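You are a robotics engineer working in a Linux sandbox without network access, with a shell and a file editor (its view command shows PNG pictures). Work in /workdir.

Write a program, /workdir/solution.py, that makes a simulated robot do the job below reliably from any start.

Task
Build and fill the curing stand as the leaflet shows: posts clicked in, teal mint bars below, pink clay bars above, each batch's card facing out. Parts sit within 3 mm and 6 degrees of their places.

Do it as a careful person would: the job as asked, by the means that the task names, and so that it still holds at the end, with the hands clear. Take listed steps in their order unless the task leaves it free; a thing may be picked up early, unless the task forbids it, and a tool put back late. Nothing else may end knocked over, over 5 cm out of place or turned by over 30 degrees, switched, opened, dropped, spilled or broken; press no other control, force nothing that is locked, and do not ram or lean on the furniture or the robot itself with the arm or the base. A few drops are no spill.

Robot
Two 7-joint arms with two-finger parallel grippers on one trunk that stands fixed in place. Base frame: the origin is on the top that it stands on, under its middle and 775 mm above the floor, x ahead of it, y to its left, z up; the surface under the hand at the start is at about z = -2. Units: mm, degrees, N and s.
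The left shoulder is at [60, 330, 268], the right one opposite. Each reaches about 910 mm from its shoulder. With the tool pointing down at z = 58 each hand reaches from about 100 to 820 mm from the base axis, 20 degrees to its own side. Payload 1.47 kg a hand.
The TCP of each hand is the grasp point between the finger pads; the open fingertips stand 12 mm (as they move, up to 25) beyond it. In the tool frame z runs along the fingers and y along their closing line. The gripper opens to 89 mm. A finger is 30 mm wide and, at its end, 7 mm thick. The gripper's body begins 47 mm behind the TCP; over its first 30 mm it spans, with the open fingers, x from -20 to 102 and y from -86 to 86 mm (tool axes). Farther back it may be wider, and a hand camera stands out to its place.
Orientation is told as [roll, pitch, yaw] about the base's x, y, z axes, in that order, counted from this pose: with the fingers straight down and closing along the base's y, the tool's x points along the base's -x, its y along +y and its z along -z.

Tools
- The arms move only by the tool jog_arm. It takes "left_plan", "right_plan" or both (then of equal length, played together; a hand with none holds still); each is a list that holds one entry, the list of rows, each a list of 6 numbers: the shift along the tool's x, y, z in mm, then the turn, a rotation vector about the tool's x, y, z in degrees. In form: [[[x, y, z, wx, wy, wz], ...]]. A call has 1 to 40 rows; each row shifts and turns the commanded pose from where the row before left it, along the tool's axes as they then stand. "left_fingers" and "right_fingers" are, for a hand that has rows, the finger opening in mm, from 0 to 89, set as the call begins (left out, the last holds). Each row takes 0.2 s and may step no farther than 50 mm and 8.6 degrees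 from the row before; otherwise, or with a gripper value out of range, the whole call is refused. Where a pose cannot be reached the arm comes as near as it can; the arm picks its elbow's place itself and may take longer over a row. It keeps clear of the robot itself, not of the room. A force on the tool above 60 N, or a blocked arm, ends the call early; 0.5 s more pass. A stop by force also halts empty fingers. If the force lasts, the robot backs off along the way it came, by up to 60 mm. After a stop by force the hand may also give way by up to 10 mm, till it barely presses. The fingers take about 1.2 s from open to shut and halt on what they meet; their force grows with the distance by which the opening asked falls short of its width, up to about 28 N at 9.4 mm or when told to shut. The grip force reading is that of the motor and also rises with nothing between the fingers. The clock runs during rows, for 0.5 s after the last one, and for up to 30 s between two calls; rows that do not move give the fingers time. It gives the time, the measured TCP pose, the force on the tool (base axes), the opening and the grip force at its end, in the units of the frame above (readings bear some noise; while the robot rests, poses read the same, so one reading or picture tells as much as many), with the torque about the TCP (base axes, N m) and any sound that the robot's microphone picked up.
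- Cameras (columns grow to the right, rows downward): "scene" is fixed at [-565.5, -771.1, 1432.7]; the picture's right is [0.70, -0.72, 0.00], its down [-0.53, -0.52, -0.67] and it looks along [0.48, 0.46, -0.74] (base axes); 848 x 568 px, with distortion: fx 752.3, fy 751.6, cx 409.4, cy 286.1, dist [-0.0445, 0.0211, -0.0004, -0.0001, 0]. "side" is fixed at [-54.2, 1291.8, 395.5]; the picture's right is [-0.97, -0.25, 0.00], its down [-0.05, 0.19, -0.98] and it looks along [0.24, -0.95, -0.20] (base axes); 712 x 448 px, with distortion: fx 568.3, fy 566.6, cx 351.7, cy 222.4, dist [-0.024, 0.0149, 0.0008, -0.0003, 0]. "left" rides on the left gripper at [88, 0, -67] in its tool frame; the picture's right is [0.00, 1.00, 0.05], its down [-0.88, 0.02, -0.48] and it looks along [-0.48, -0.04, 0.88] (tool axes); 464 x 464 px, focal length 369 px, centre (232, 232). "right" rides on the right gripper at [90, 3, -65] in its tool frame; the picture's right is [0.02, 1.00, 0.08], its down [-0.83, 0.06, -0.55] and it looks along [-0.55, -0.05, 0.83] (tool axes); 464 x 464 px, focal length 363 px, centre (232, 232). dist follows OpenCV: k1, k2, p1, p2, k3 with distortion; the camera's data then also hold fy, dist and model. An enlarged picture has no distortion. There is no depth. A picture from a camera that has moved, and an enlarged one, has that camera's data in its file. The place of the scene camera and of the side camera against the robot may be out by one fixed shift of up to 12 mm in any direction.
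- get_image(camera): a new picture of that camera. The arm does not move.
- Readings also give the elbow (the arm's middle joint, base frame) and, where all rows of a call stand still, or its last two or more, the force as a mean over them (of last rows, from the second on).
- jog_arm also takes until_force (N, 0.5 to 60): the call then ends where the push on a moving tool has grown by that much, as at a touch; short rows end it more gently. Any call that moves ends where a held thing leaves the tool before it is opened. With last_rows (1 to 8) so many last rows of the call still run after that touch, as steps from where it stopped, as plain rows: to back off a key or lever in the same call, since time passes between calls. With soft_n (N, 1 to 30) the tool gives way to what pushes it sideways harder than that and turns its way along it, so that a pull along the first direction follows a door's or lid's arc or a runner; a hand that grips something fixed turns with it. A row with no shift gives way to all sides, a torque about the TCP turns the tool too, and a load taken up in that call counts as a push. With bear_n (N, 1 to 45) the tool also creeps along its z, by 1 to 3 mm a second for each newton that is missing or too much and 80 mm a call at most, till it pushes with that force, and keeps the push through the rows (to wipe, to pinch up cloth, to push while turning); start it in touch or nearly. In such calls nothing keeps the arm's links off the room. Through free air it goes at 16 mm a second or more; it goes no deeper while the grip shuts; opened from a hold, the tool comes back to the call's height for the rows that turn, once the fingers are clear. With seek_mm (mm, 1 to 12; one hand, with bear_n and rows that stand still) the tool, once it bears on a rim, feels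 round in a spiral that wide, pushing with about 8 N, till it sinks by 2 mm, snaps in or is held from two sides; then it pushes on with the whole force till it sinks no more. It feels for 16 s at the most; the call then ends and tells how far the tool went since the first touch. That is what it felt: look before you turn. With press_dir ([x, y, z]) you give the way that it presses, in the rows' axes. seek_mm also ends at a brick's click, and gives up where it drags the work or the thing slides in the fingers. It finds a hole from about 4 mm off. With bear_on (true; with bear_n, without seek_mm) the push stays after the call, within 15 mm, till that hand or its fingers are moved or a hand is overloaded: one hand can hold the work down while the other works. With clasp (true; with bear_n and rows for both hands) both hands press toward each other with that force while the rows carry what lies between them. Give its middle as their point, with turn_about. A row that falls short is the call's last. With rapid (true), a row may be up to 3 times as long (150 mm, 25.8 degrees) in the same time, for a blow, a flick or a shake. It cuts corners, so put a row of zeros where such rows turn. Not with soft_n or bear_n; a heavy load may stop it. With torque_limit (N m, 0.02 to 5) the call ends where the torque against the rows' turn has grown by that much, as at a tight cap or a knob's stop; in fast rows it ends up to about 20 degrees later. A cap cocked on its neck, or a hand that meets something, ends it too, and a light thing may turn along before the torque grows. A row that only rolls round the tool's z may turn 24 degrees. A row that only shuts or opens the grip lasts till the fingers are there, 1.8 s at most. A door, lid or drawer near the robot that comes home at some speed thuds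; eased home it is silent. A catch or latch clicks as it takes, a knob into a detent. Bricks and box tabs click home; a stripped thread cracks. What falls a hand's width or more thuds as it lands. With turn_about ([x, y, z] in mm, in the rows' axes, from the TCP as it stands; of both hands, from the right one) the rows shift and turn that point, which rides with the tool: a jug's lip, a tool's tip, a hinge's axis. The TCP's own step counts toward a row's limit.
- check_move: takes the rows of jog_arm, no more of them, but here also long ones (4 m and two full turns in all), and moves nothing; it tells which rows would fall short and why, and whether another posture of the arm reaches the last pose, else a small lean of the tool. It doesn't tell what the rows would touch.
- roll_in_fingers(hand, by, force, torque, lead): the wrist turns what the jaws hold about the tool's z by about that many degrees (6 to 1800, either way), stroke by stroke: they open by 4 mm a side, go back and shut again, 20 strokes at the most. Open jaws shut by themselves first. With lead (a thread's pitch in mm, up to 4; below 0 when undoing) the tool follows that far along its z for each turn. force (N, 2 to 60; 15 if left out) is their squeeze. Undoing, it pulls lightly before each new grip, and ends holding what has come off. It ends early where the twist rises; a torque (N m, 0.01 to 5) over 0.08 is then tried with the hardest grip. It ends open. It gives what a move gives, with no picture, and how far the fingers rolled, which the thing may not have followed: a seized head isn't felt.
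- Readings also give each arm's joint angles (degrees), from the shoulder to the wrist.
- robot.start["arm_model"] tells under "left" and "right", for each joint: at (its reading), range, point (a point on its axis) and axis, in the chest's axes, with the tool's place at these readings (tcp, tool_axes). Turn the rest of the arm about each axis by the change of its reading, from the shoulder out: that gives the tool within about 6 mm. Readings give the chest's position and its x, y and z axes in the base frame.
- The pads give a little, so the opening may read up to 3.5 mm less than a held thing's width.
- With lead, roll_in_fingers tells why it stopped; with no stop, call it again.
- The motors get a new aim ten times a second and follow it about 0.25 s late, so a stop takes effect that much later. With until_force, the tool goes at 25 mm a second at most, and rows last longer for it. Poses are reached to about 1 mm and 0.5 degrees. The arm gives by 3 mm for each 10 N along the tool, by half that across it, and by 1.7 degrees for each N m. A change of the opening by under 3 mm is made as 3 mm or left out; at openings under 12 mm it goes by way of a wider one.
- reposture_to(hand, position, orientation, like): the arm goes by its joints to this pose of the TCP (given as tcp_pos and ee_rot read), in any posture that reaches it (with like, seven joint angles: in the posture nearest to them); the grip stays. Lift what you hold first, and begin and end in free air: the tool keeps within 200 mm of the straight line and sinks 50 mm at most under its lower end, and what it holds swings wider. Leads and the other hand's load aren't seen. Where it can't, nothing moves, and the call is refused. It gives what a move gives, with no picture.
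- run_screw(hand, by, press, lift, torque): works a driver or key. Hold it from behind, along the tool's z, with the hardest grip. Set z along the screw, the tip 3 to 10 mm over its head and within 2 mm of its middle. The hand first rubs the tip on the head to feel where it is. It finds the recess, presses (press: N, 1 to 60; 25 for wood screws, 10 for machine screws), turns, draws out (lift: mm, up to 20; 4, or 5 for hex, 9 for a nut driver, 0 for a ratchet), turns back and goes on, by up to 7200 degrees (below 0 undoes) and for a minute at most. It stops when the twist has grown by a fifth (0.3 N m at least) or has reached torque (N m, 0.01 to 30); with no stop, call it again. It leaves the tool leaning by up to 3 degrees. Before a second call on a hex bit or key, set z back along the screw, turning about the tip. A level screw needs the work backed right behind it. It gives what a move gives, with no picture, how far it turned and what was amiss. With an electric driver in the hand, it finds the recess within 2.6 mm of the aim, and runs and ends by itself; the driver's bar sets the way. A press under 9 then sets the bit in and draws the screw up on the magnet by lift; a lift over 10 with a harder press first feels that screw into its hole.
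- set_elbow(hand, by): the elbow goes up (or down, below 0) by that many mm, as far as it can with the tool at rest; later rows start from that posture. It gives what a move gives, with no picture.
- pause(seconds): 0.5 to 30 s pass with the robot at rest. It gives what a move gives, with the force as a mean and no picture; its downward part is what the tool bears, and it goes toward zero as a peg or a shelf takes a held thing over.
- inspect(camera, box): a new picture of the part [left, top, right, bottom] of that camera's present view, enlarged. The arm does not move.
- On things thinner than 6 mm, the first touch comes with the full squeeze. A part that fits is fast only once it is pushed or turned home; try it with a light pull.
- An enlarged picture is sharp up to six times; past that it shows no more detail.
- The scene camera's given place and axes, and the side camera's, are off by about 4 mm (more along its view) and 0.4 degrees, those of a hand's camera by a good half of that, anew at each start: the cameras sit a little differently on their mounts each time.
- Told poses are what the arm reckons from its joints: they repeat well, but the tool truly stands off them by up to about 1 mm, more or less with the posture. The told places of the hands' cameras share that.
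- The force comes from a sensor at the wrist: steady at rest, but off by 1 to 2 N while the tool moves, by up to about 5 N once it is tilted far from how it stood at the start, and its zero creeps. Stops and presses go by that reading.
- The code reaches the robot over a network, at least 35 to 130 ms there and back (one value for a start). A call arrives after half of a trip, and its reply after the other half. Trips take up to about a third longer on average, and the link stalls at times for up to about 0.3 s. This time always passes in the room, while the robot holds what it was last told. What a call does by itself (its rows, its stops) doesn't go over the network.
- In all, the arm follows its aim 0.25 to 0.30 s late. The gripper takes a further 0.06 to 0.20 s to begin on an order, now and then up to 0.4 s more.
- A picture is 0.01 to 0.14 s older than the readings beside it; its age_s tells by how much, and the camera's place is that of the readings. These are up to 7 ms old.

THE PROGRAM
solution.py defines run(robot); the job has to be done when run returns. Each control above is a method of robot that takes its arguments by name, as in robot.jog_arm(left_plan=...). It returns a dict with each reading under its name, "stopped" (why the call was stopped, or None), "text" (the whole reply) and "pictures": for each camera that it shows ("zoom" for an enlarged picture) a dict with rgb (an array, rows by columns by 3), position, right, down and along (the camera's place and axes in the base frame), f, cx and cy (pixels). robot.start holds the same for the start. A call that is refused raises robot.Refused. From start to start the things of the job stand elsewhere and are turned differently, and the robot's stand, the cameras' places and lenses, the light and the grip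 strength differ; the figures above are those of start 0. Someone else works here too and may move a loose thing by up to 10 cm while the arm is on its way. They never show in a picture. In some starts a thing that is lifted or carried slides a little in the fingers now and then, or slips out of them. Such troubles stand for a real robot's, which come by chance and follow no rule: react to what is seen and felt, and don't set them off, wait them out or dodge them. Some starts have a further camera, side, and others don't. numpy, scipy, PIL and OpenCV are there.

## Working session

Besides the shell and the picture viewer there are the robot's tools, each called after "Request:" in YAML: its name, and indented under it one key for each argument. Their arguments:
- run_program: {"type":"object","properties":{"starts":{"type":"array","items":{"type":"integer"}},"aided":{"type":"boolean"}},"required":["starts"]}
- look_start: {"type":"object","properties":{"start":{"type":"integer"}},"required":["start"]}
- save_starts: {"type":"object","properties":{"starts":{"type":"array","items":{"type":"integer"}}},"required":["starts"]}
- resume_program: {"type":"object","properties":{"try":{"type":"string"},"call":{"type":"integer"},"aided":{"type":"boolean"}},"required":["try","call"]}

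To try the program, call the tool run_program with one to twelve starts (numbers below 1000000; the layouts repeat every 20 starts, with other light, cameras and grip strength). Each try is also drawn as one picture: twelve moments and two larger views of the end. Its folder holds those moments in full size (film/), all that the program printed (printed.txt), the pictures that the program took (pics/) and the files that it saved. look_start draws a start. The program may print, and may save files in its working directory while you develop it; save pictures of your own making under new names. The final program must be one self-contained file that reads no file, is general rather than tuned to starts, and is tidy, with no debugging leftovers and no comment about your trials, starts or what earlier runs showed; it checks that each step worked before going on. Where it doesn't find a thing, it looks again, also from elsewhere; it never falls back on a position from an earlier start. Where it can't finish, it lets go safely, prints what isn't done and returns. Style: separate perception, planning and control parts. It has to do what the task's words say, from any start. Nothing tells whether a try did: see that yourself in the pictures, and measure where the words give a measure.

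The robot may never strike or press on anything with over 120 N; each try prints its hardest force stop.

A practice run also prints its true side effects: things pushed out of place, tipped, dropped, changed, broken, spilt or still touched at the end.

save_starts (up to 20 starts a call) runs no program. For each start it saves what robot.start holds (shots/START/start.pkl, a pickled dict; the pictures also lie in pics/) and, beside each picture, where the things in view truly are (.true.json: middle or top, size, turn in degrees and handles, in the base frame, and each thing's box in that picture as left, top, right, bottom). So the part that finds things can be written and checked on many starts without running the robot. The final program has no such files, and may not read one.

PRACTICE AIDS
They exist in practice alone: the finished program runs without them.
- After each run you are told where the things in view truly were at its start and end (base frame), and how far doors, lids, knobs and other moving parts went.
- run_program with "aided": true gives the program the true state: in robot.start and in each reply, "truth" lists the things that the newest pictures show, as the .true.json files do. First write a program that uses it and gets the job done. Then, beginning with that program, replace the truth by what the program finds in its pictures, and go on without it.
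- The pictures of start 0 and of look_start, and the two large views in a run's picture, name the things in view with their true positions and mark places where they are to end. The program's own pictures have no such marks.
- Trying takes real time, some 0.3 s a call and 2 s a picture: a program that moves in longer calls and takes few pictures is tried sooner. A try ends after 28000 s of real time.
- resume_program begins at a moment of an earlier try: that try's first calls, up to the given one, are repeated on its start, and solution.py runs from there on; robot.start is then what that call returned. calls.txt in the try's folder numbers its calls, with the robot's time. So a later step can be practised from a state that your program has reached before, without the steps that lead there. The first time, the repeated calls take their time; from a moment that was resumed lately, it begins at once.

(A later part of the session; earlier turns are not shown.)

Request:
run_program:
  starts: [2,3,4,5,6,7,10,11,13,14,16,18]
  aided: true

```text
start 2: the program did not end by itself; ended at 101 s after 89 calls; force stops 0; side effects: none; picture: runs/016_start2/film.png
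truly, at the start (base frame, mm): upper shelf middle [247.0, 91.0, 4.0], turned -45.0 degrees; mint soap bar middle [638.0, -334.0, 23.0], turned 40.0 degrees; mint soap bar middle [588.0, 508.0, 23.0], turned 180.0 degrees; mint soap bar middle [308.0, 404.0, 23.0], turned -118.0 degrees; mint soap bar middle [203.0, 297.0, 23.0], turned 178.0 degrees; mint soap bar middle [496.0, -269.0, 23.0], turned -163.0 degrees; mint soap bar middle [326.0, 339.0, 23.0], turned -127.0 degrees; mint card middle [481.0, 434.0, 20.0], turned -86.0 degrees; clay soap bar middle [288.0, -133.0, 23.0], turned 135.0 degrees; clay soap bar middle [400.0, -277.0, 23.0], turned -51.0 degrees; clay soap bar middle [209.0, -332.0, 23.0], turned 99.0 degrees; clay soap bar middle [388.0, 523.0, 23.0], turned 114.0 degrees; clay soap bar middle [478.0, -389.0, 23.0], turned 51.0 degrees; clay soap bar middle [441.0, 285.0, 23.0], turned 71.0 degrees; clay card middle [530.0, -355.0, 20.0], turned -86.0 degrees; shelf post middle [544.0, 305.0, 62.0], turned -98.0 degrees
truly, at the end (base frame, mm): upper shelf middle [247.0, 91.0, 4.0], turned -45.0 degrees; mint soap bar middle [638.0, -334.0, 23.0], turned 40.0 degrees; mint soap bar middle [588.0, 508.0, 23.0], turned 180.0 degrees; mint soap bar middle [308.0, 404.0, 23.0], turned -118.0 degrees; mint soap bar middle [203.0, 297.0, 23.0], turned 178.0 degrees; mint soap bar middle [496.0, -269.0, 23.0], turned -163.0 degrees; mint soap bar middle [326.0, 339.0, 23.0], turned -127.0 degrees; mint card middle [481.0, 434.0, 20.0], turned -86.0 degrees; clay soap bar middle [288.0, -133.0, 23.0], turned 135.0 degrees; clay soap bar middle [400.0, -277.0, 23.0], turned -51.0 degrees; clay soap bar middle [209.0, -332.0, 23.0], turned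 99.0 degrees; clay soap bar middle [388.0, 523.0, 23.0], turned 114.0 degrees; clay soap bar middle [478.0, -389.0, 23.0], turned 51.0 degrees; clay soap bar middle [441.0, 285.0, 23.0], turned 71.0 degrees; clay card middle [530.0, -355.0, 20.0], turned -86.0 degrees; shelf post middle [544.0, 305.0, 62.0], turned -98.0 degrees

start 3: the program did not end by itself; ended at 95 s after 94 calls; force stops 0; side effects: none; picture: runs/016_start3/film.png
truly, at the start (base frame, mm): upper shelf middle [181.0, -232.0, 1.0], turned -80.0 degrees; mint soap bar middle [202.0, -451.0, 18.0], turned 29.0 degrees; mint soap bar middle [313.0, -145.0, 18.0], turned -96.0 degrees; mint soap bar middle [387.0, -590.0, 18.0], turned -156.0 degrees; mint soap bar middle [339.0, -305.0, 18.0], turned 117.0 degrees; mint soap bar middle [491.0, 268.0, 18.0], turned -74.0 degrees; mint soap bar middle [451.0, 44.0, 18.0], turned -77.0 degrees; mint card middle [444.0, 220.0, 15.0], turned -85.0 degrees; clay soap bar middle [386.0, 135.0, 18.0], turned 27.0 degrees; clay soap bar middle [601.0, -656.0, 18.0], turned 108.0 degrees; clay soap bar middle [331.0, -636.0, 18.0], turned 2.0 degrees; clay soap bar middle [347.0, 1.0, 18.0], turned -49.0 degrees; clay soap bar middle [213.0, 89.0, 18.0], turned 87.0 degrees; clay soap bar middle [305.0, -476.0, 18.0], turned -10.0 degrees; clay card middle [519.0, -571.0, 15.0], turned -85.0 degrees; shelf post middle [503.0, 72.0, 54.0], turned -85.0 degrees
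truly, at the end (base frame, mm): upper shelf middle [181.0, -232.0, 1.0], turned -80.0 degrees; mint soap bar middle [202.0, -451.0, 18.0], turned 29.0 degrees; mint soap bar middle [313.0, -145.0, 18.0], turned -96.0 degrees; mint soap bar middle [387.0, -590.0, 18.0], turned -156.0 degrees; mint soap bar middle [339.0, -305.0, 18.0], turned 117.0 degrees; mint soap bar middle [491.0, 268.0, 18.0], turned -74.0 degrees; mint soap bar middle [451.0, 44.0, 18.0], turned -77.0 degrees; mint card middle [444.0, 220.0, 15.0], turned -85.0 degrees; clay soap bar middle [386.0, 135.0, 18.0], turned 27.0 degrees; clay soap bar middle [601.0, -656.0, 18.0], turned 108.0 degrees; clay soap bar middle [331.0, -636.0, 18.0], turned 2.0 degrees; clay soap bar middle [347.0, 1.0, 18.0], turned -49.0 degrees; clay soap bar middle [213.0, 89.0, 18.0], turned 87.0 degrees; clay soap bar middle [305.0, -476.0, 18.0], turned -10.0 degrees; clay card middle [519.0, -571.0, 15.0], turned -85.0 degrees; shelf post middle [503.0, 72.0, 54.0], turned -85.0 degrees

start 4: the program did not end by itself; ended at 114 s after 94 calls; force stops 0; side effects: none; picture: runs/016_start4/film.png
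truly, at the start (base frame, mm): upper shelf middle [220.0, 89.0, 9.0], turned -71.0 degrees; mint soap bar middle [302.0, 381.0, 25.0], turned -36.0 degrees; mint soap bar middle [323.0, 490.0, 25.0], turned 91.0 degrees; mint soap bar middle [379.0, 428.0, 25.0], turned 2.0 degrees; mint soap bar middle [441.0, -45.0, 25.0], turned 83.0 degrees; mint soap bar middle [399.0, -335.0, 25.0], turned -58.0 degrees; mint soap bar middle [105.0, -189.0, 25.0], turned -7.0 degrees; mint card middle [439.0, 529.0, 23.0], turned -94.0 degrees; clay soap bar middle [569.0, 582.0, 25.0], turned -87.0 degrees; clay soap bar middle [237.0, 379.0, 25.0], turned -174.0 degrees; clay soap bar middle [243.0, -146.0, 25.0], turned -151.0 degrees; clay soap bar middle [507.0, -163.0, 25.0], turned 167.0 degrees; clay soap bar middle [325.0, -119.0, 25.0], turned 75.0 degrees; clay soap bar middle [547.0, 431.0, 25.0], turned 5.0 degrees; clay card middle [380.0, -226.0, 23.0], turned -94.0 degrees; shelf post middle [469.0, 382.0, 61.0], turned -94.0 degrees
truly, at the end (base frame, mm): upper shelf middle [220.0, 89.0, 9.0], turned -71.0 degrees; mint soap bar middle [302.0, 381.0, 25.0], turned -36.0 degrees; mint soap bar middle [323.0, 490.0, 25.0], turned 91.0 degrees; mint soap bar middle [379.0, 428.0, 25.0], turned 2.0 degrees; mint soap bar middle [441.0, -45.0, 25.0], turned 83.0 degrees; mint soap bar middle [399.0, -335.0, 25.0], turned -58.0 degrees; mint soap bar middle [105.0, -189.0, 25.0], turned -7.0 degrees; mint card middle [439.0, 529.0, 23.0], turned -94.0 degrees; clay soap bar middle [569.0, 582.0, 25.0], turned -87.0 degrees; clay soap bar middle [237.0, 379.0, 25.0], turned -174.0 degrees; clay soap bar middle [243.0, -146.0, 25.0], turned -151.0 degrees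; clay soap bar middle [507.0, -163.0, 25.0], turned 167.0 degrees; clay soap bar middle [325.0, -119.0, 25.0], turned 75.0 degrees; clay soap bar middle [547.0, 431.0, 25.0], turned 5.0 degrees; clay card middle [380.0, -226.0, 23.0], turned -94.0 degrees; shelf post middle [469.0, 382.0, 61.0], turned -94.0 degrees

start 5: the program ran to its end; ended at 1865 s after 1022 calls; force stops 0; side effects: none; picture: runs/016_start5/film.png
truly, at the start (base frame, mm): upper shelf middle [272.0, 179.0, 9.0], turned -96.0 degrees; mint soap bar middle [156.0, 190.0, 25.0], turned 142.0 degrees; mint soap bar middle [561.0, 589.0, 25.0], turned 13.0 degrees; mint soap bar middle [264.0, -59.0, 25.0], turned -109.0 degrees; mint soap bar middle [384.0, 437.0, 25.0], turned 138.0 degrees; mint soap bar middle [361.0, -120.0, 25.0], turned 89.0 degrees; mint soap bar middle [101.0, -28.0, 25.0], turned -54.0 degrees; mint card middle [440.0, 574.0, 23.0], turned -92.0 degrees; clay soap bar middle [193.0, 386.0, 25.0], turned 73.0 degrees; clay soap bar middle [340.0, 683.0, 25.0], turned -58.0 degrees; clay soap bar middle [356.0, 555.0, 25.0], turned -116.0 degrees; clay soap bar middle [318.0, -243.0, 25.0], turned -114.0 degrees; clay soap bar middle [122.0, -106.0, 25.0], turned 23.0 degrees; clay soap bar middle [211.0, -289.0, 25.0], turned 157.0 degrees; clay card middle [408.0, -192.0, 23.0], turned -92.0 degrees; shelf post middle [477.0, 425.0, 58.0], turned -92.0 degrees
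truly, at the end (base frame, mm): upper shelf middle [408.0, 191.0, 114.0], turned -92.0 degrees; mint soap bar middle [412.0, 131.0, 49.0], turned 88.0 degrees; mint soap bar middle [416.0, 212.0, 49.0], turned 88.0 degrees; mint soap bar middle [410.0, 91.0, 49.0], turned -92.0 degrees; mint soap bar middle [418.0, 293.0, 49.0], turned -93.0 degrees; mint soap bar middle [414.0, 171.0, 49.0], turned -92.0 degrees; mint soap bar middle [417.0, 253.0, 49.0], turned -93.0 degrees; mint card middle [368.0, 193.0, 36.0], turned -92.0 degrees; clay soap bar middle [412.0, 131.0, 141.0], turned -93.0 degrees; clay soap bar middle [417.0, 252.0, 141.0], turned 88.0 degrees; clay soap bar middle [419.0, 292.0, 141.0], turned 88.0 degrees; clay soap bar middle [410.0, 90.0, 141.0], turned -92.0 degrees; clay soap bar middle [415.0, 170.0, 141.0], turned 88.0 degrees; clay soap bar middle [416.0, 211.0, 141.0], turned -92.0 degrees; clay card middle [368.0, 193.0, 128.0], turned -93.0 degrees; shelf post middle [381.0, 55.0, 67.0], turned 95.0 degrees

start 6: the program did not end by itself; ended at 106 s after 94 calls; force stops 0; side effects: none; picture: runs/016_start6/film.png
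truly, at the start (base frame, mm): upper shelf middle [196.0, 61.0, 2.0], turned 83.0 degrees; mint soap bar middle [349.0, -247.0, 19.0], turned -113.0 degrees; mint soap bar middle [205.0, 393.0, 19.0], turned -154.0 degrees; mint soap bar middle [333.0, 503.0, 19.0], turned 37.0 degrees; mint soap bar middle [212.0, 322.0, 19.0], turned -62.0 degrees; mint soap bar middle [369.0, 298.0, 19.0], turned -177.0 degrees; mint soap bar middle [88.0, 464.0, 19.0], turned -23.0 degrees; mint card middle [389.0, 454.0, 17.0], turned -90.0 degrees; clay soap bar middle [288.0, 270.0, 19.0], turned -66.0 degrees; clay soap bar middle [503.0, -254.0, 19.0], turned 103.0 degrees; clay soap bar middle [290.0, -352.0, 19.0], turned 48.0 degrees; clay soap bar middle [153.0, -206.0, 19.0], turned -91.0 degrees; clay soap bar middle [460.0, -355.0, 19.0], turned 36.0 degrees; clay card middle [391.0, -324.0, 17.0], turned -90.0 degrees; shelf post middle [435.0, 306.0, 56.0], turned -90.0 degrees; shelf post middle [435.0, 369.0, 56.0], turned -90.0 degrees
truly, at the end (base frame, mm): upper shelf middle [196.0, 61.0, 2.0], turned 83.0 degrees; mint soap bar middle [349.0, -247.0, 19.0], turned -113.0 degrees; mint soap bar middle [205.0, 393.0, 19.0], turned -154.0 degrees; mint soap bar middle [333.0, 503.0, 19.0], turned 37.0 degrees; mint soap bar middle [212.0, 322.0, 19.0], turned -62.0 degrees; mint soap bar middle [369.0, 298.0, 19.0], turned -177.0 degrees; mint soap bar middle [88.0, 464.0, 19.0], turned -23.0 degrees; mint card middle [389.0, 454.0, 17.0], turned -90.0 degrees; clay soap bar middle [288.0, 270.0, 19.0], turned -66.0 degrees; clay soap bar middle [277.0, -181.0, 19.0], turned -126.0 degrees; clay soap bar middle [503.0, -254.0, 19.0], turned 103.0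 degrees; clay soap bar middle [153.0, -206.0, 19.0], turned -91.0 degrees; clay soap bar middle [460.0, -355.0, 19.0], turned 36.0 degrees; clay card middle [391.0, -324.0, 17.0], turned -90.0 degrees; shelf post middle [435.0, 306.0, 56.0], turned -90.0 degrees; shelf post middle [435.0, 369.0, 56.0], turned -90.0 degrees

start 7: the program ran to its end; ended at 809 s after 489 calls; force stops 0; side effects: none; picture: runs/016_start7/film.png
truly, at the start (base frame, mm): upper shelf middle [214.0, 93.0, 7.0], turned 3.0 degrees; mint soap bar middle [351.0, -109.0, 24.0], turned 98.0 degrees; mint soap bar middle [428.0, 342.0, 24.0], turned -109.0 degrees; mint soap bar middle [300.0, 452.0, 24.0], turned -6.0 degrees; mint soap bar middle [430.0, 438.0, 24.0], turned 34.0 degrees; mint soap bar middle [341.0, -381.0, 24.0], turned -40.0 degrees; mint soap bar middle [400.0, -236.0, 24.0], turned 34.0 degrees; mint card middle [509.0, 473.0, 21.0], turned -89.0 degrees; clay soap bar middle [301.0, -268.0, 24.0], turned -141.0 degrees; clay soap bar middle [305.0, 278.0, 24.0], turned 115.0 degrees; clay soap bar middle [719.0, 372.0, 24.0], turned -113.0 degrees; clay soap bar middle [510.0, -516.0, 24.0], turned -151.0 degrees; clay soap bar middle [604.0, -426.0, 24.0], turned 107.0 degrees; clay soap bar middle [413.0, 279.0, 24.0], turned -150.0 degrees; clay card middle [519.0, -391.0, 21.0], turned -89.0 degrees; shelf post middle [559.0, 309.0, 60.0], turned -89.0 degrees
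truly, at the end (base frame, mm): upper shelf middle [214.0, 93.0, 7.0], turned 3.0 degrees; mint soap bar middle [504.0, -25.0, 50.0], turned 90.0 degrees; mint soap bar middle [502.0, 107.0, 50.0], turned -89.0 degrees; mint soap bar middle [503.0, 64.0, 50.0], turned 91.0 degrees; mint soap bar middle [501.0, 151.0, 50.0], turned -89.0 degrees; mint soap bar middle [504.0, 18.0, 50.0], turned -89.0 degrees; mint soap bar middle [504.0, -69.0, 50.0], turned -89.0 degrees; mint card middle [454.0, 40.0, 35.0], turned -89.0 degrees; clay soap bar middle [301.0, -268.0, 24.0], turned -141.0 degrees; clay soap bar middle [305.0, 278.0, 24.0], turned 115.0 degrees; clay soap bar middle [719.0, 372.0, 24.0], turned -113.0 degrees; clay soap bar middle [510.0, -516.0, 24.0], turned -151.0 degrees; clay soap bar middle [604.0, -426.0, 24.0], turned 107.0 degrees; clay soap bar middle [413.0, 279.0, 24.0], turned -150.0 degrees; clay card middle [519.0, -391.0, 21.0], turned -89.0 degrees; shelf post middle [531.0, 192.0, 70.0], turned -55.0 degrees

start 10: the program did not end by itself; ended at 103 s after 89 calls; force stops 0; side effects: none; picture: runs/016_start10/film.png
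truly, at the start (base frame, mm): upper shelf middle [182.0, -74.0, 10.0], turned -71.0 degrees; mint soap bar middle [529.0, -258.0, 28.0], turned 23.0 degrees; mint soap bar middle [221.0, -307.0, 28.0], turned 84.0 degrees; mint soap bar middle [436.0, -366.0, 28.0], turned 161.0 degrees; mint soap bar middle [378.0, -203.0, 28.0], turned -1.0 degrees; mint soap bar middle [204.0, 317.0, 28.0], turned 76.0 degrees; mint soap bar middle [340.0, 58.0, 28.0], turned -151.0 degrees; mint card middle [467.0, 434.0, 25.0], turned -84.0 degrees; clay soap bar middle [708.0, 373.0, 28.0], turned 29.0 degrees; clay soap bar middle [381.0, -48.0, 28.0], turned 19.0 degrees; clay soap bar middle [552.0, -193.0, 28.0], turned 85.0 degrees; clay soap bar middle [319.0, 251.0, 28.0], turned 25.0 degrees; clay soap bar middle [402.0, 444.0, 28.0], turned -158.0 degrees; clay soap bar middle [42.0, 170.0, 28.0], turned 159.0 degrees; clay card middle [556.0, -420.0, 25.0], turned -84.0 degrees; shelf post middle [535.0, 275.0, 66.0], turned -84.0 degrees
truly, at the end (base frame, mm): upper shelf middle [182.0, -74.0, 10.0], turned -71.0 degrees; mint soap bar middle [529.0, -258.0, 28.0], turned 23.0 degrees; mint soap bar middle [221.0, -307.0, 28.0], turned 84.0 degrees; mint soap bar middle [436.0, -366.0, 28.0], turned 161.0 degrees; mint soap bar middle [378.0, -203.0, 28.0], turned -1.0 degrees; mint soap bar middle [204.0, 317.0, 28.0], turned 76.0 degrees; mint soap bar middle [340.0, 58.0, 28.0], turned -151.0 degrees; mint card middle [467.0, 434.0, 25.0], turned -84.0 degrees; clay soap bar middle [708.0, 373.0, 28.0], turned 29.0 degrees; clay soap bar middle [381.0, -48.0, 28.0], turned 19.0 degrees; clay soap bar middle [552.0, -193.0, 28.0], turned 85.0 degrees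; clay soap bar middle [319.0, 251.0, 28.0], turned 25.0 degrees; clay soap bar middle [402.0, 444.0, 28.0], turned -158.0 degrees; clay soap bar middle [42.0, 170.0, 28.0], turned 159.0 degrees; clay card middle [556.0, -420.0, 25.0], turned -84.0 degrees; shelf post middle [535.0, 275.0, 66.0], turned -84.0 degrees

start 11: the program did not end by itself; ended at 113 s after 94 calls; force stops 0; side effects: none; picture: runs/016_start11/film.png
truly, at the start (base frame, mm): upper shelf middle [228.0, 114.0, 6.0], turned 57.0 degrees; mint soap bar middle [403.0, 718.0, 25.0], turned 165.0 degrees; mint soap bar middle [419.0, -79.0, 25.0], turned 46.0 degrees; mint soap bar middle [469.0, 394.0, 25.0], turned 107.0 degrees; mint soap bar middle [234.0, -169.0, 25.0], turned -81.0 degrees; mint soap bar middle [326.0, -93.0, 25.0], turned 93.0 degrees; mint soap bar middle [62.0, 511.0, 25.0], turned 12.0 degrees; mint card middle [445.0, 619.0, 22.0], turned -87.0 degrees; clay soap bar middle [631.0, -200.0, 25.0], turned 121.0 degrees; clay soap bar middle [628.0, 703.0, 25.0], turned 41.0 degrees; clay soap bar middle [702.0, 445.0, 25.0], turned -20.0 degrees; clay soap bar middle [322.0, 530.0, 25.0], turned 168.0 degrees; clay soap bar middle [275.0, -261.0, 25.0], turned -146.0 degrees; clay soap bar middle [651.0, -87.0, 25.0], turned 105.0 degrees; clay card middle [494.0, -241.0, 22.0], turned -87.0 degrees; shelf post middle [485.0, 482.0, 66.0], turned -97.0 degrees
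truly, at the end (base frame, mm): upper shelf middle [228.0, 114.0, 6.0], turned 57.0 degrees; mint soap bar middle [403.0, 718.0, 25.0], turned 165.0 degrees; mint soap bar middle [419.0, -79.0, 25.0], turned 46.0 degrees; mint soap bar middle [469.0, 394.0, 25.0], turned 107.0 degrees; mint soap bar middle [234.0, -169.0, 25.0], turned -81.0 degrees; mint soap bar middle [326.0, -93.0, 25.0], turned 93.0 degrees; mint soap bar middle [62.0, 511.0, 25.0], turned 12.0 degrees; mint card middle [445.0, 619.0, 22.0], turned -87.0 degrees; clay soap bar middle [631.0, -200.0, 25.0], turned 121.0 degrees; clay soap bar middle [628.0, 703.0, 25.0], turned 41.0 degrees; clay soap bar middle [702.0, 445.0, 25.0], turned -20.0 degrees; clay soap bar middle [322.0, 530.0, 25.0], turned 168.0 degrees; clay soap bar middle [275.0, -261.0, 25.0], turned -146.0 degrees; clay soap bar middle [651.0, -87.0, 25.0], turned 105.0 degrees; clay card middle [494.0, -241.0, 22.0], turned -87.0 degrees; shelf post middle [485.0, 482.0, 66.0], turned -97.0 degrees
  searched 19 None False missing {}
  searched 19 None True missing {}

start 13: the program ran to its end; ended at 890 s after 528 calls; force stops 0; side effects: none; picture: runs/016_start13/film.png
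truly, at the start (base frame, mm): upper shelf middle [377.0, -203.0, 7.0], turned -40.0 degrees; mint soap bar middle [72.0, -146.0, 26.0], turned -133.0 degrees; mint soap bar middle [541.0, -357.0, 26.0], turned 174.0 degrees; mint soap bar middle [104.0, 73.0, 26.0], turned 91.0 degrees; mint soap bar middle [221.0, -24.0, 26.0], turned -103.0 degrees; mint soap bar middle [349.0, -489.0, 26.0], turned 167.0 degrees; mint soap bar middle [163.0, 110.0, 26.0], turned -110.0 degrees; mint card middle [201.0, 272.0, 23.0], turned -47.0 degrees; clay soap bar middle [313.0, -387.0, 26.0], turned -48.0 degrees; clay soap bar middle [45.0, 154.0, 26.0], turned -175.0 degrees; clay soap bar middle [651.0, -274.0, 26.0], turned 74.0 degrees; clay soap bar middle [672.0, -408.0, 26.0], turned 72.0 degrees; clay soap bar middle [737.0, -128.0, 26.0], turned -155.0 degrees; clay soap bar middle [327.0, 412.0, 26.0], turned 1.0 degrees; clay card middle [729.0, -290.0, 23.0], turned -47.0 degrees; shelf post middle [340.0, 197.0, 66.0], turned -47.0 degrees
truly, at the end (base frame, mm): upper shelf middle [452.0, -22.0, 134.0], turned -47.0 degrees; mint soap bar middle [529.0, -95.0, 55.0], turned 133.0 degrees; mint soap bar middle [472.0, -32.0, 55.0], turned -48.0 degrees; mint soap bar middle [501.0, -63.0, 55.0], turned -47.0 degrees; mint soap bar middle [414.0, 29.0, 55.0], turned -47.0 degrees; mint soap bar middle [384.0, 61.0, 55.0], turned -47.0 degrees; mint soap bar middle [442.0, -2.0, 55.0], turned -47.0 degrees; mint card middle [421.0, -51.0, 39.0], turned -47.0 degrees; clay soap bar middle [384.0, 61.0, 167.0], turned 133.0 degrees; clay soap bar middle [444.0, -1.0, 167.0], turned 133.0 degrees; clay soap bar middle [501.0, -64.0, 167.0], turned -47.0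 degrees; clay soap bar middle [473.0, -32.0, 167.0], turned -46.0 degrees; clay soap bar middle [530.0, -94.0, 167.0], turned -47.0 degrees; clay soap bar middle [414.0, 30.0, 167.0], turned -47.0 degrees; clay card middle [422.0, -49.0, 151.0], turned -47.0 degrees; shelf post middle [379.0, 109.0, 78.0], turned -102.0 degrees

start 14: the program ran to its end; ended at 1622 s after 879 calls; force stops 0; side effects: none; picture: runs/016_start14/film.png
truly, at the start (base frame, mm): upper shelf middle [219.0, 188.0, 8.0], turned -92.0 degrees; mint soap bar middle [356.0, 398.0, 10.0], turned 121.0 degrees; mint soap bar middle [70.0, -86.0, 25.0], turned -47.0 degrees; mint soap bar middle [332.0, -153.0, 25.0], turned 84.0 degrees; mint soap bar middle [305.0, 460.0, 10.0], turned 125.0 degrees; mint soap bar middle [314.0, 200.0, 25.0], turned 157.0 degrees; mint soap bar middle [393.0, 585.0, 25.0], turned 53.0 degrees; mint card middle [426.0, 511.0, 22.0], turned -91.0 degrees; clay soap bar middle [67.0, 464.0, 25.0], turned 119.0 degrees; clay soap bar middle [340.0, -54.0, 25.0], turned 44.0 degrees; clay soap bar middle [249.0, 469.0, 25.0], turned -16.0 degrees; clay soap bar middle [538.0, -151.0, 25.0], turned 3.0 degrees; clay soap bar middle [320.0, -292.0, 25.0], turned 34.0 degrees; clay card middle [408.0, -228.0, 22.0], turned -91.0 degrees; shelf post middle [464.0, 364.0, 60.0], turned -91.0 degrees; shelf post middle [466.0, 433.0, 60.0], turned -91.0 degrees
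truly, at the end (base frame, mm):

start 16: the program ran to its end; ended at 785 s after 468 calls; force stops 0; side effects: cs mint2 was dropped, not set down; picture: runs/016_start16/film.png
truly, at the start (base frame, mm): upper shelf middle [293.0, -249.0, 6.0], turned 123.0 degrees; mint soap bar middle [117.0, -75.0, 23.0], turned 34.0 degrees; mint soap bar middle [586.0, -420.0, 23.0], turned 95.0 degrees; mint soap bar middle [834.0, -255.0, 23.0], turned 144.0 degrees; mint soap bar middle [77.0, 72.0, 23.0], turned -46.0 degrees; mint soap bar middle [147.0, 194.0, 23.0], turned 0.0 degrees; mint soap bar middle [649.0, -530.0, 23.0], turned -175.0 degrees; mint card middle [196.0, 239.0, 21.0], turned -45.0 degrees; clay soap bar middle [465.0, -182.0, 23.0], turned 30.0 degrees; clay soap bar middle [303.0, 391.0, 23.0], turned 128.0 degrees; clay soap bar middle [19.0, 155.0, 23.0], turned -101.0 degrees; clay soap bar middle [593.0, -288.0, 23.0], turned 122.0 degrees; clay soap bar middle [253.0, 133.0, 23.0], turned 101.0 degrees; clay soap bar middle [510.0, -356.0, 23.0], turned -122.0 degrees; clay card middle [786.0, -361.0, 21.0], turned -45.0 degrees; shelf post middle [344.0, 156.0, 61.0], turned -45.0 degrees
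truly, at the end (base frame, mm): upper shelf middle [293.0, -249.0, 6.0], turned 123.0 degrees; mint soap bar middle [405.0, 12.0, 50.0], turned 135.0 degrees; mint soap bar middle [437.0, -20.0, 50.0], turned -45.0 degrees; mint soap bar middle [808.0, -233.0, 8.0], turned 128.0 degrees; mint soap bar middle [532.0, -118.0, 50.0], turned -46.0 degrees; mint soap bar middle [469.0, -53.0, 50.0], turned 134.0 degrees; mint soap bar middle [500.0, -84.0, 50.0], turned -46.0 degrees; mint card middle [196.0, 239.0, 21.0], turned -45.0 degrees; clay soap bar middle [465.0, -182.0, 23.0], turned 30.0 degrees; clay soap bar middle [303.0, 391.0, 23.0], turned 128.0 degrees; clay soap bar middle [19.0, 155.0, 23.0], turned -101.0 degrees; clay soap bar middle [593.0, -288.0, 23.0], turned 122.0 degrees; clay soap bar middle [253.0, 133.0, 23.0], turned 101.0 degrees; clay soap bar middle [510.0, -356.0, 23.0], turned -122.0 degrees; clay card middle [786.0, -361.0, 21.0], turned -45.0 degrees; shelf post middle [344.0, 156.0, 61.0], turned -45.0 degrees

start 18: the program ran to its end; ended at 818 s after 508 calls; force stops 0; side effects: none; picture: runs/016_start18/film.png
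truly, at the start (base frame, mm): upper shelf middle [294.0, -121.0, 9.0], turned -86.0 degrees; mint soap bar middle [368.0, 311.0, 26.0], turned 48.0 degrees; mint soap bar middle [291.0, -492.0, 26.0], turned 65.0 degrees; mint soap bar middle [166.0, -98.0, 26.0], turned 9.0 degrees; mint soap bar middle [261.0, 345.0, 26.0], turned -82.0 degrees; mint soap bar middle [147.0, 264.0, 26.0], turned 105.0 degrees; mint soap bar middle [219.0, 231.0, 26.0], turned -72.0 degrees; mint card middle [461.0, 349.0, 23.0], turned -84.0 degrees; clay soap bar middle [457.0, -443.0, 26.0], turned -90.0 degrees; clay soap bar middle [374.0, 77.0, 26.0], turned -127.0 degrees; clay soap bar middle [600.0, 328.0, 26.0], turned 137.0 degrees; clay soap bar middle [407.0, -231.0, 26.0], turned -50.0 degrees; clay soap bar middle [752.0, -278.0, 26.0], turned 45.0 degrees; clay soap bar middle [384.0, -425.0, 26.0], turned 156.0 degrees; clay card middle [551.0, -477.0, 23.0], turned -84.0 degrees; shelf post middle [530.0, 196.0, 63.0], turned -84.0 degrees
truly, at the end (base frame, mm): upper shelf middle [294.0, -121.0, 9.0], turned -86.0 degrees; mint soap bar middle [482.0, 44.0, 52.0], turned 96.0 degrees; mint soap bar middle [507.0, -174.0, 52.0], turned 96.0 degrees; mint soap bar middle [487.0, 1.0, 52.0], turned -84.0 degrees; mint soap bar middle [497.0, -87.0, 52.0], turned 96.0 degrees; mint soap bar middle [147.0, 264.0, 26.0], turned 105.0 degrees; mint soap bar middle [491.0, -44.0, 52.0], turned 96.0 degrees; mint card middle [461.0, 349.0, 23.0], turned -84.0 degrees; clay soap bar middle [457.0, -443.0, 26.0], turned -90.0 degrees; clay soap bar middle [374.0, 77.0, 26.0], turned -127.0 degrees; clay soap bar middle [600.0, 328.0, 26.0], turned 137.0 degrees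; clay soap bar middle [407.0, -231.0, 26.0], turned -50.0 degrees; clay soap bar middle [752.0, -278.0, 26.0], turned 45.0 degrees; clay soap bar middle [384.0, -425.0, 26.0], turned 156.0 degrees; clay card middle [551.0, -477.0, 23.0], turned -84.0 degrees; shelf post middle [530.0, 196.0, 63.0], turned -84.0 degrees
```

```bash
cd /workdir; free -m; cat /sys/fs/cgroup/memory.max /sys/fs/cgroup/memory.events 2>/dev/null; for s in 2 3 11; do echo "-- $s"; cut -c1-200 runs/016_start$s/printed.txt | tail -5; ls runs/016_start$s; done; python3 dev/sum.py 016_start13 016_start16 016_start18 016_start7 | cut -c1-170 | awk '{k=$1$2; c[k]++; if ($1=="==") delete c; if (c[k]<=5) print}'
```

```text
               total        used        free      shared  buff/cache   available
Mem:            3983         431        2910          13         868        3552
Swap:              0           0           0
-- 2
calls.txt
film
film.png
pics
printed.txt
solution.py
survey.pkl
-- 3
calls.txt
film
film.png
pics
printed.txt
solution.py
survey.pkl
-- 11
  searched 19 None False missing {}
  searched 19 None True missing {}
calls.txt
film
film.png
pics
printed.txt
solution.py
survey.pkl
== 016_start7
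TAKE mint bar left [428. 342. 25.] w70 slant 0 cost 0.3 call 135
 fit14 take clay bar 1 0.93 [ 0.5 -0. 1.7 -0. -0.1 -0.5] err [-0.4 -0.7 2.4] tilt 0
TAKE mint bar left [299. 451. 24.] w70 slant 10 cost 1.6 call 150
 !! jog_arm 157 stopped in row 6 (left hand): the held thing left the tool; the commanded pose is now the measured one []
 TROUBLE 158 the mint bar slipped out of the fingers
TAKE mint bar left [298. 450. 25.] w70 slant 10 cost 2.2 call 189
 fit24 put mint bar 1 0.69 [-0.8 -0. -8.6 -0.5 -4.8 0. ] err [-0.8 -0.3 -0.9] tilt 1
TAKE mint card left [507. 472. 1.] w2 slant 1 cost 3.5 call 209
 seat False [ -0.5 -0.6 -11.2 0. -0.7 -0.1] F [0.3 0.2 0.5]
 fit30 leave mint card 1 0.78 [-0.1 0. 0.3 -3.7 -0. 0.1] err [-0.5 -0.2 0.7] tilt 4
TAKE post right [ 566. -296. 100.] w16 slant 0 cost 1.0 call 279
 seek ['the right tool went since the first touch: [-3.1, -1.0, -2.5]']
TAKE post right [ 565. -226. 100.] w16 slant 0 cost 0.8 call 303
 !! reposture_to 311 stopped (right hand): the held thing left the tool; the commanded pose is now the measured one ['heard: thud']
 TROUBLE 312 the post slipped out of the fingers
 TROUBLE 328 there is no way to take the post
 searched 4 [ 495.6 -129. 36.8] False missing {'post': 1}
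 TROUBLE 344 there is no way to take the post
 searched 4 [ 495.6 -128.9 36.8] False missing {'post': 1}
 TROUBLE 360 there is no way to take the post
 searched 4 [ 495.5 -128.9 36.8] False missing {'post': 1}
 TROUBLE 376 there is no way to take the post
 TROUBLE 392 there is no way to take the post
 searched 4 [ 495.4 -129.1 36.8] False missing {'post': 1}
 TROUBLE 408 there is no way to take the post
 searched 4 [ 495.5 -129.1 36.8] False missing {'post': 1}
 TROUBLE 424 there is no way to take the post
 TROUBLE 440 there is no way to take the post
 TROUBLE 456 there is no way to take the post
 TROUBLE 472 there is no way to take the post
 TROUBLE 487 there is no way to take the post
Not done: 1 x post, 1 x upper shelf, 6 x clay bar, 1 x clay card.
END t 809.3 real 873 cpu 86
== 016_start13
TAKE mint card left [200. 271. -0.] w2 slant 20 cost 16.6 call 190
 REFUSED reposture_to 197 it found no way there; nothing moved
 seat False [ 2.3 -0.7 -12.2 -0.1 1. -0. ] F [-0.6 0.1 0.7]
TAKE post right [ 663. -147. 112.] w16 slant 0 cost 1.8 call 274
 fit34 take post 1 0.52 [ 1.2 -1.3 -2.1 -0. -0.3 1.4]
 TROUBLE 281 the post is not where it was
TAKE post right [ 710. -197. 112.] w16 slant 0 cost 1.7 call 317
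 TROUBLE 321 the post is not where it was
TAKE clay bar left [326. 412. 26.] w68 slant 0 cost 1.8 call 400
 ROUTE r074 5 [-103.5 -14.2 -1.1 106.8 -0.5 87.5 0.3] [-17. -32.3 0. 161.5 -0.2 50.8 -15.9]
TAKE clay card right [ 729. -291. 1.] w2 slant 1 cost 4.5 call 489
 fit94 update mint bar 1 0.59 [-2.2 1.3 -0. -0. -0.1 -5.1] err [-1.1 2.9 0.2] tilt 0
 fit99 update mint bar 1 0.63 [-1.1 5.4 -0.2 -0. 0. 4.2] err [ 3.3 5. -0.7] tilt 0
The stand is built and filled.
END t 890.1 real 948 cpu 54
== 016_start16
TAKE mint bar right [147. 194. 23.] w72 slant 0 cost 6.3 call 122
 seat False [-0.2 0.4 -6.5 0.2 0.1 0. ] F [-0.5 0.2 -0.5]
 seat False [-0.3 0.4 -5.4 -0. -0.1 0.2] F [-0.4 0.2 -0.6]
TAKE mint bar right [ 834. -255. 25.] w72 slant 20 cost 4.7 call 196
 !! jog_arm 203 stopped in row 8 (right hand): the held thing left the tool; the commanded pose is now the measured one []
 TROUBLE 204 the mint bar slipped out of the fingers
 TROUBLE 224 there is no way to take the mint bar
 TROUBLE 248 there is no way to take the mint bar
 searched 1 [ 807.9 -232.5 35.5] False missing {'mint bar': 1}
 searched 1 [ 807.9 -232.5 35.5] True missing {'mint bar': 1}
 TROUBLE 293 there is no way to take the mint bar
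 TROUBLE 314 there is no way to take the mint bar
 TROUBLE 338 there is no way to take the mint bar
 TROUBLE 358 there is no way to take the mint bar
 TROUBLE 382 there is no way to take the mint bar
 TROUBLE 402 there is no way to take the mint bar
 searched 1 [ 808.8 -232.5 35.5] False missing {'mint bar': 1}
 searched 1 [ 808.8 -232.5 35.5] True missing {'mint bar': 1}
 TROUBLE 447 there is no way to take the mint bar
 TROUBLE 464 there is no way to take the mint bar
Not done: 1 x mint bar, 1 x mint card, 4 x post, 1 x upper shelf, 6 x clay bar, 1 x clay card.
END t 784.9 real 806 cpu 90
== 016_start18
 searched 19 None False missing {'mint bar': 1}
 searched 19 None True missing {'mint bar': 1}
TAKE mint bar left [218. 231. 25.] w25 slant 30 cost 7.8 call 190
 TROUBLE 205 there is no way to take the mint bar
 TROUBLE 233 there is no way to take the mint bar
 TROUBLE 260 there is no way to take the mint bar
 TROUBLE 289 there is no way to take the mint bar
 TROUBLE 316 there is no way to take the mint bar
 TROUBLE 345 there is no way to take the mint bar
 TROUBLE 372 there is no way to take the mint bar
 TROUBLE 399 there is no way to take the mint bar
 TROUBLE 426 there is no way to take the mint bar
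 TROUBLE 452 there is no way to take the mint bar
 TROUBLE 478 there is no way to take the mint bar
 TROUBLE 505 there is no way to take the mint bar
Not done: 1 x mint bar, 1 x mint card, 4 x post, 1 x upper shelf, 6 x clay bar, 1 x clay card.
END t 818.2 real 803 cpu 85
```

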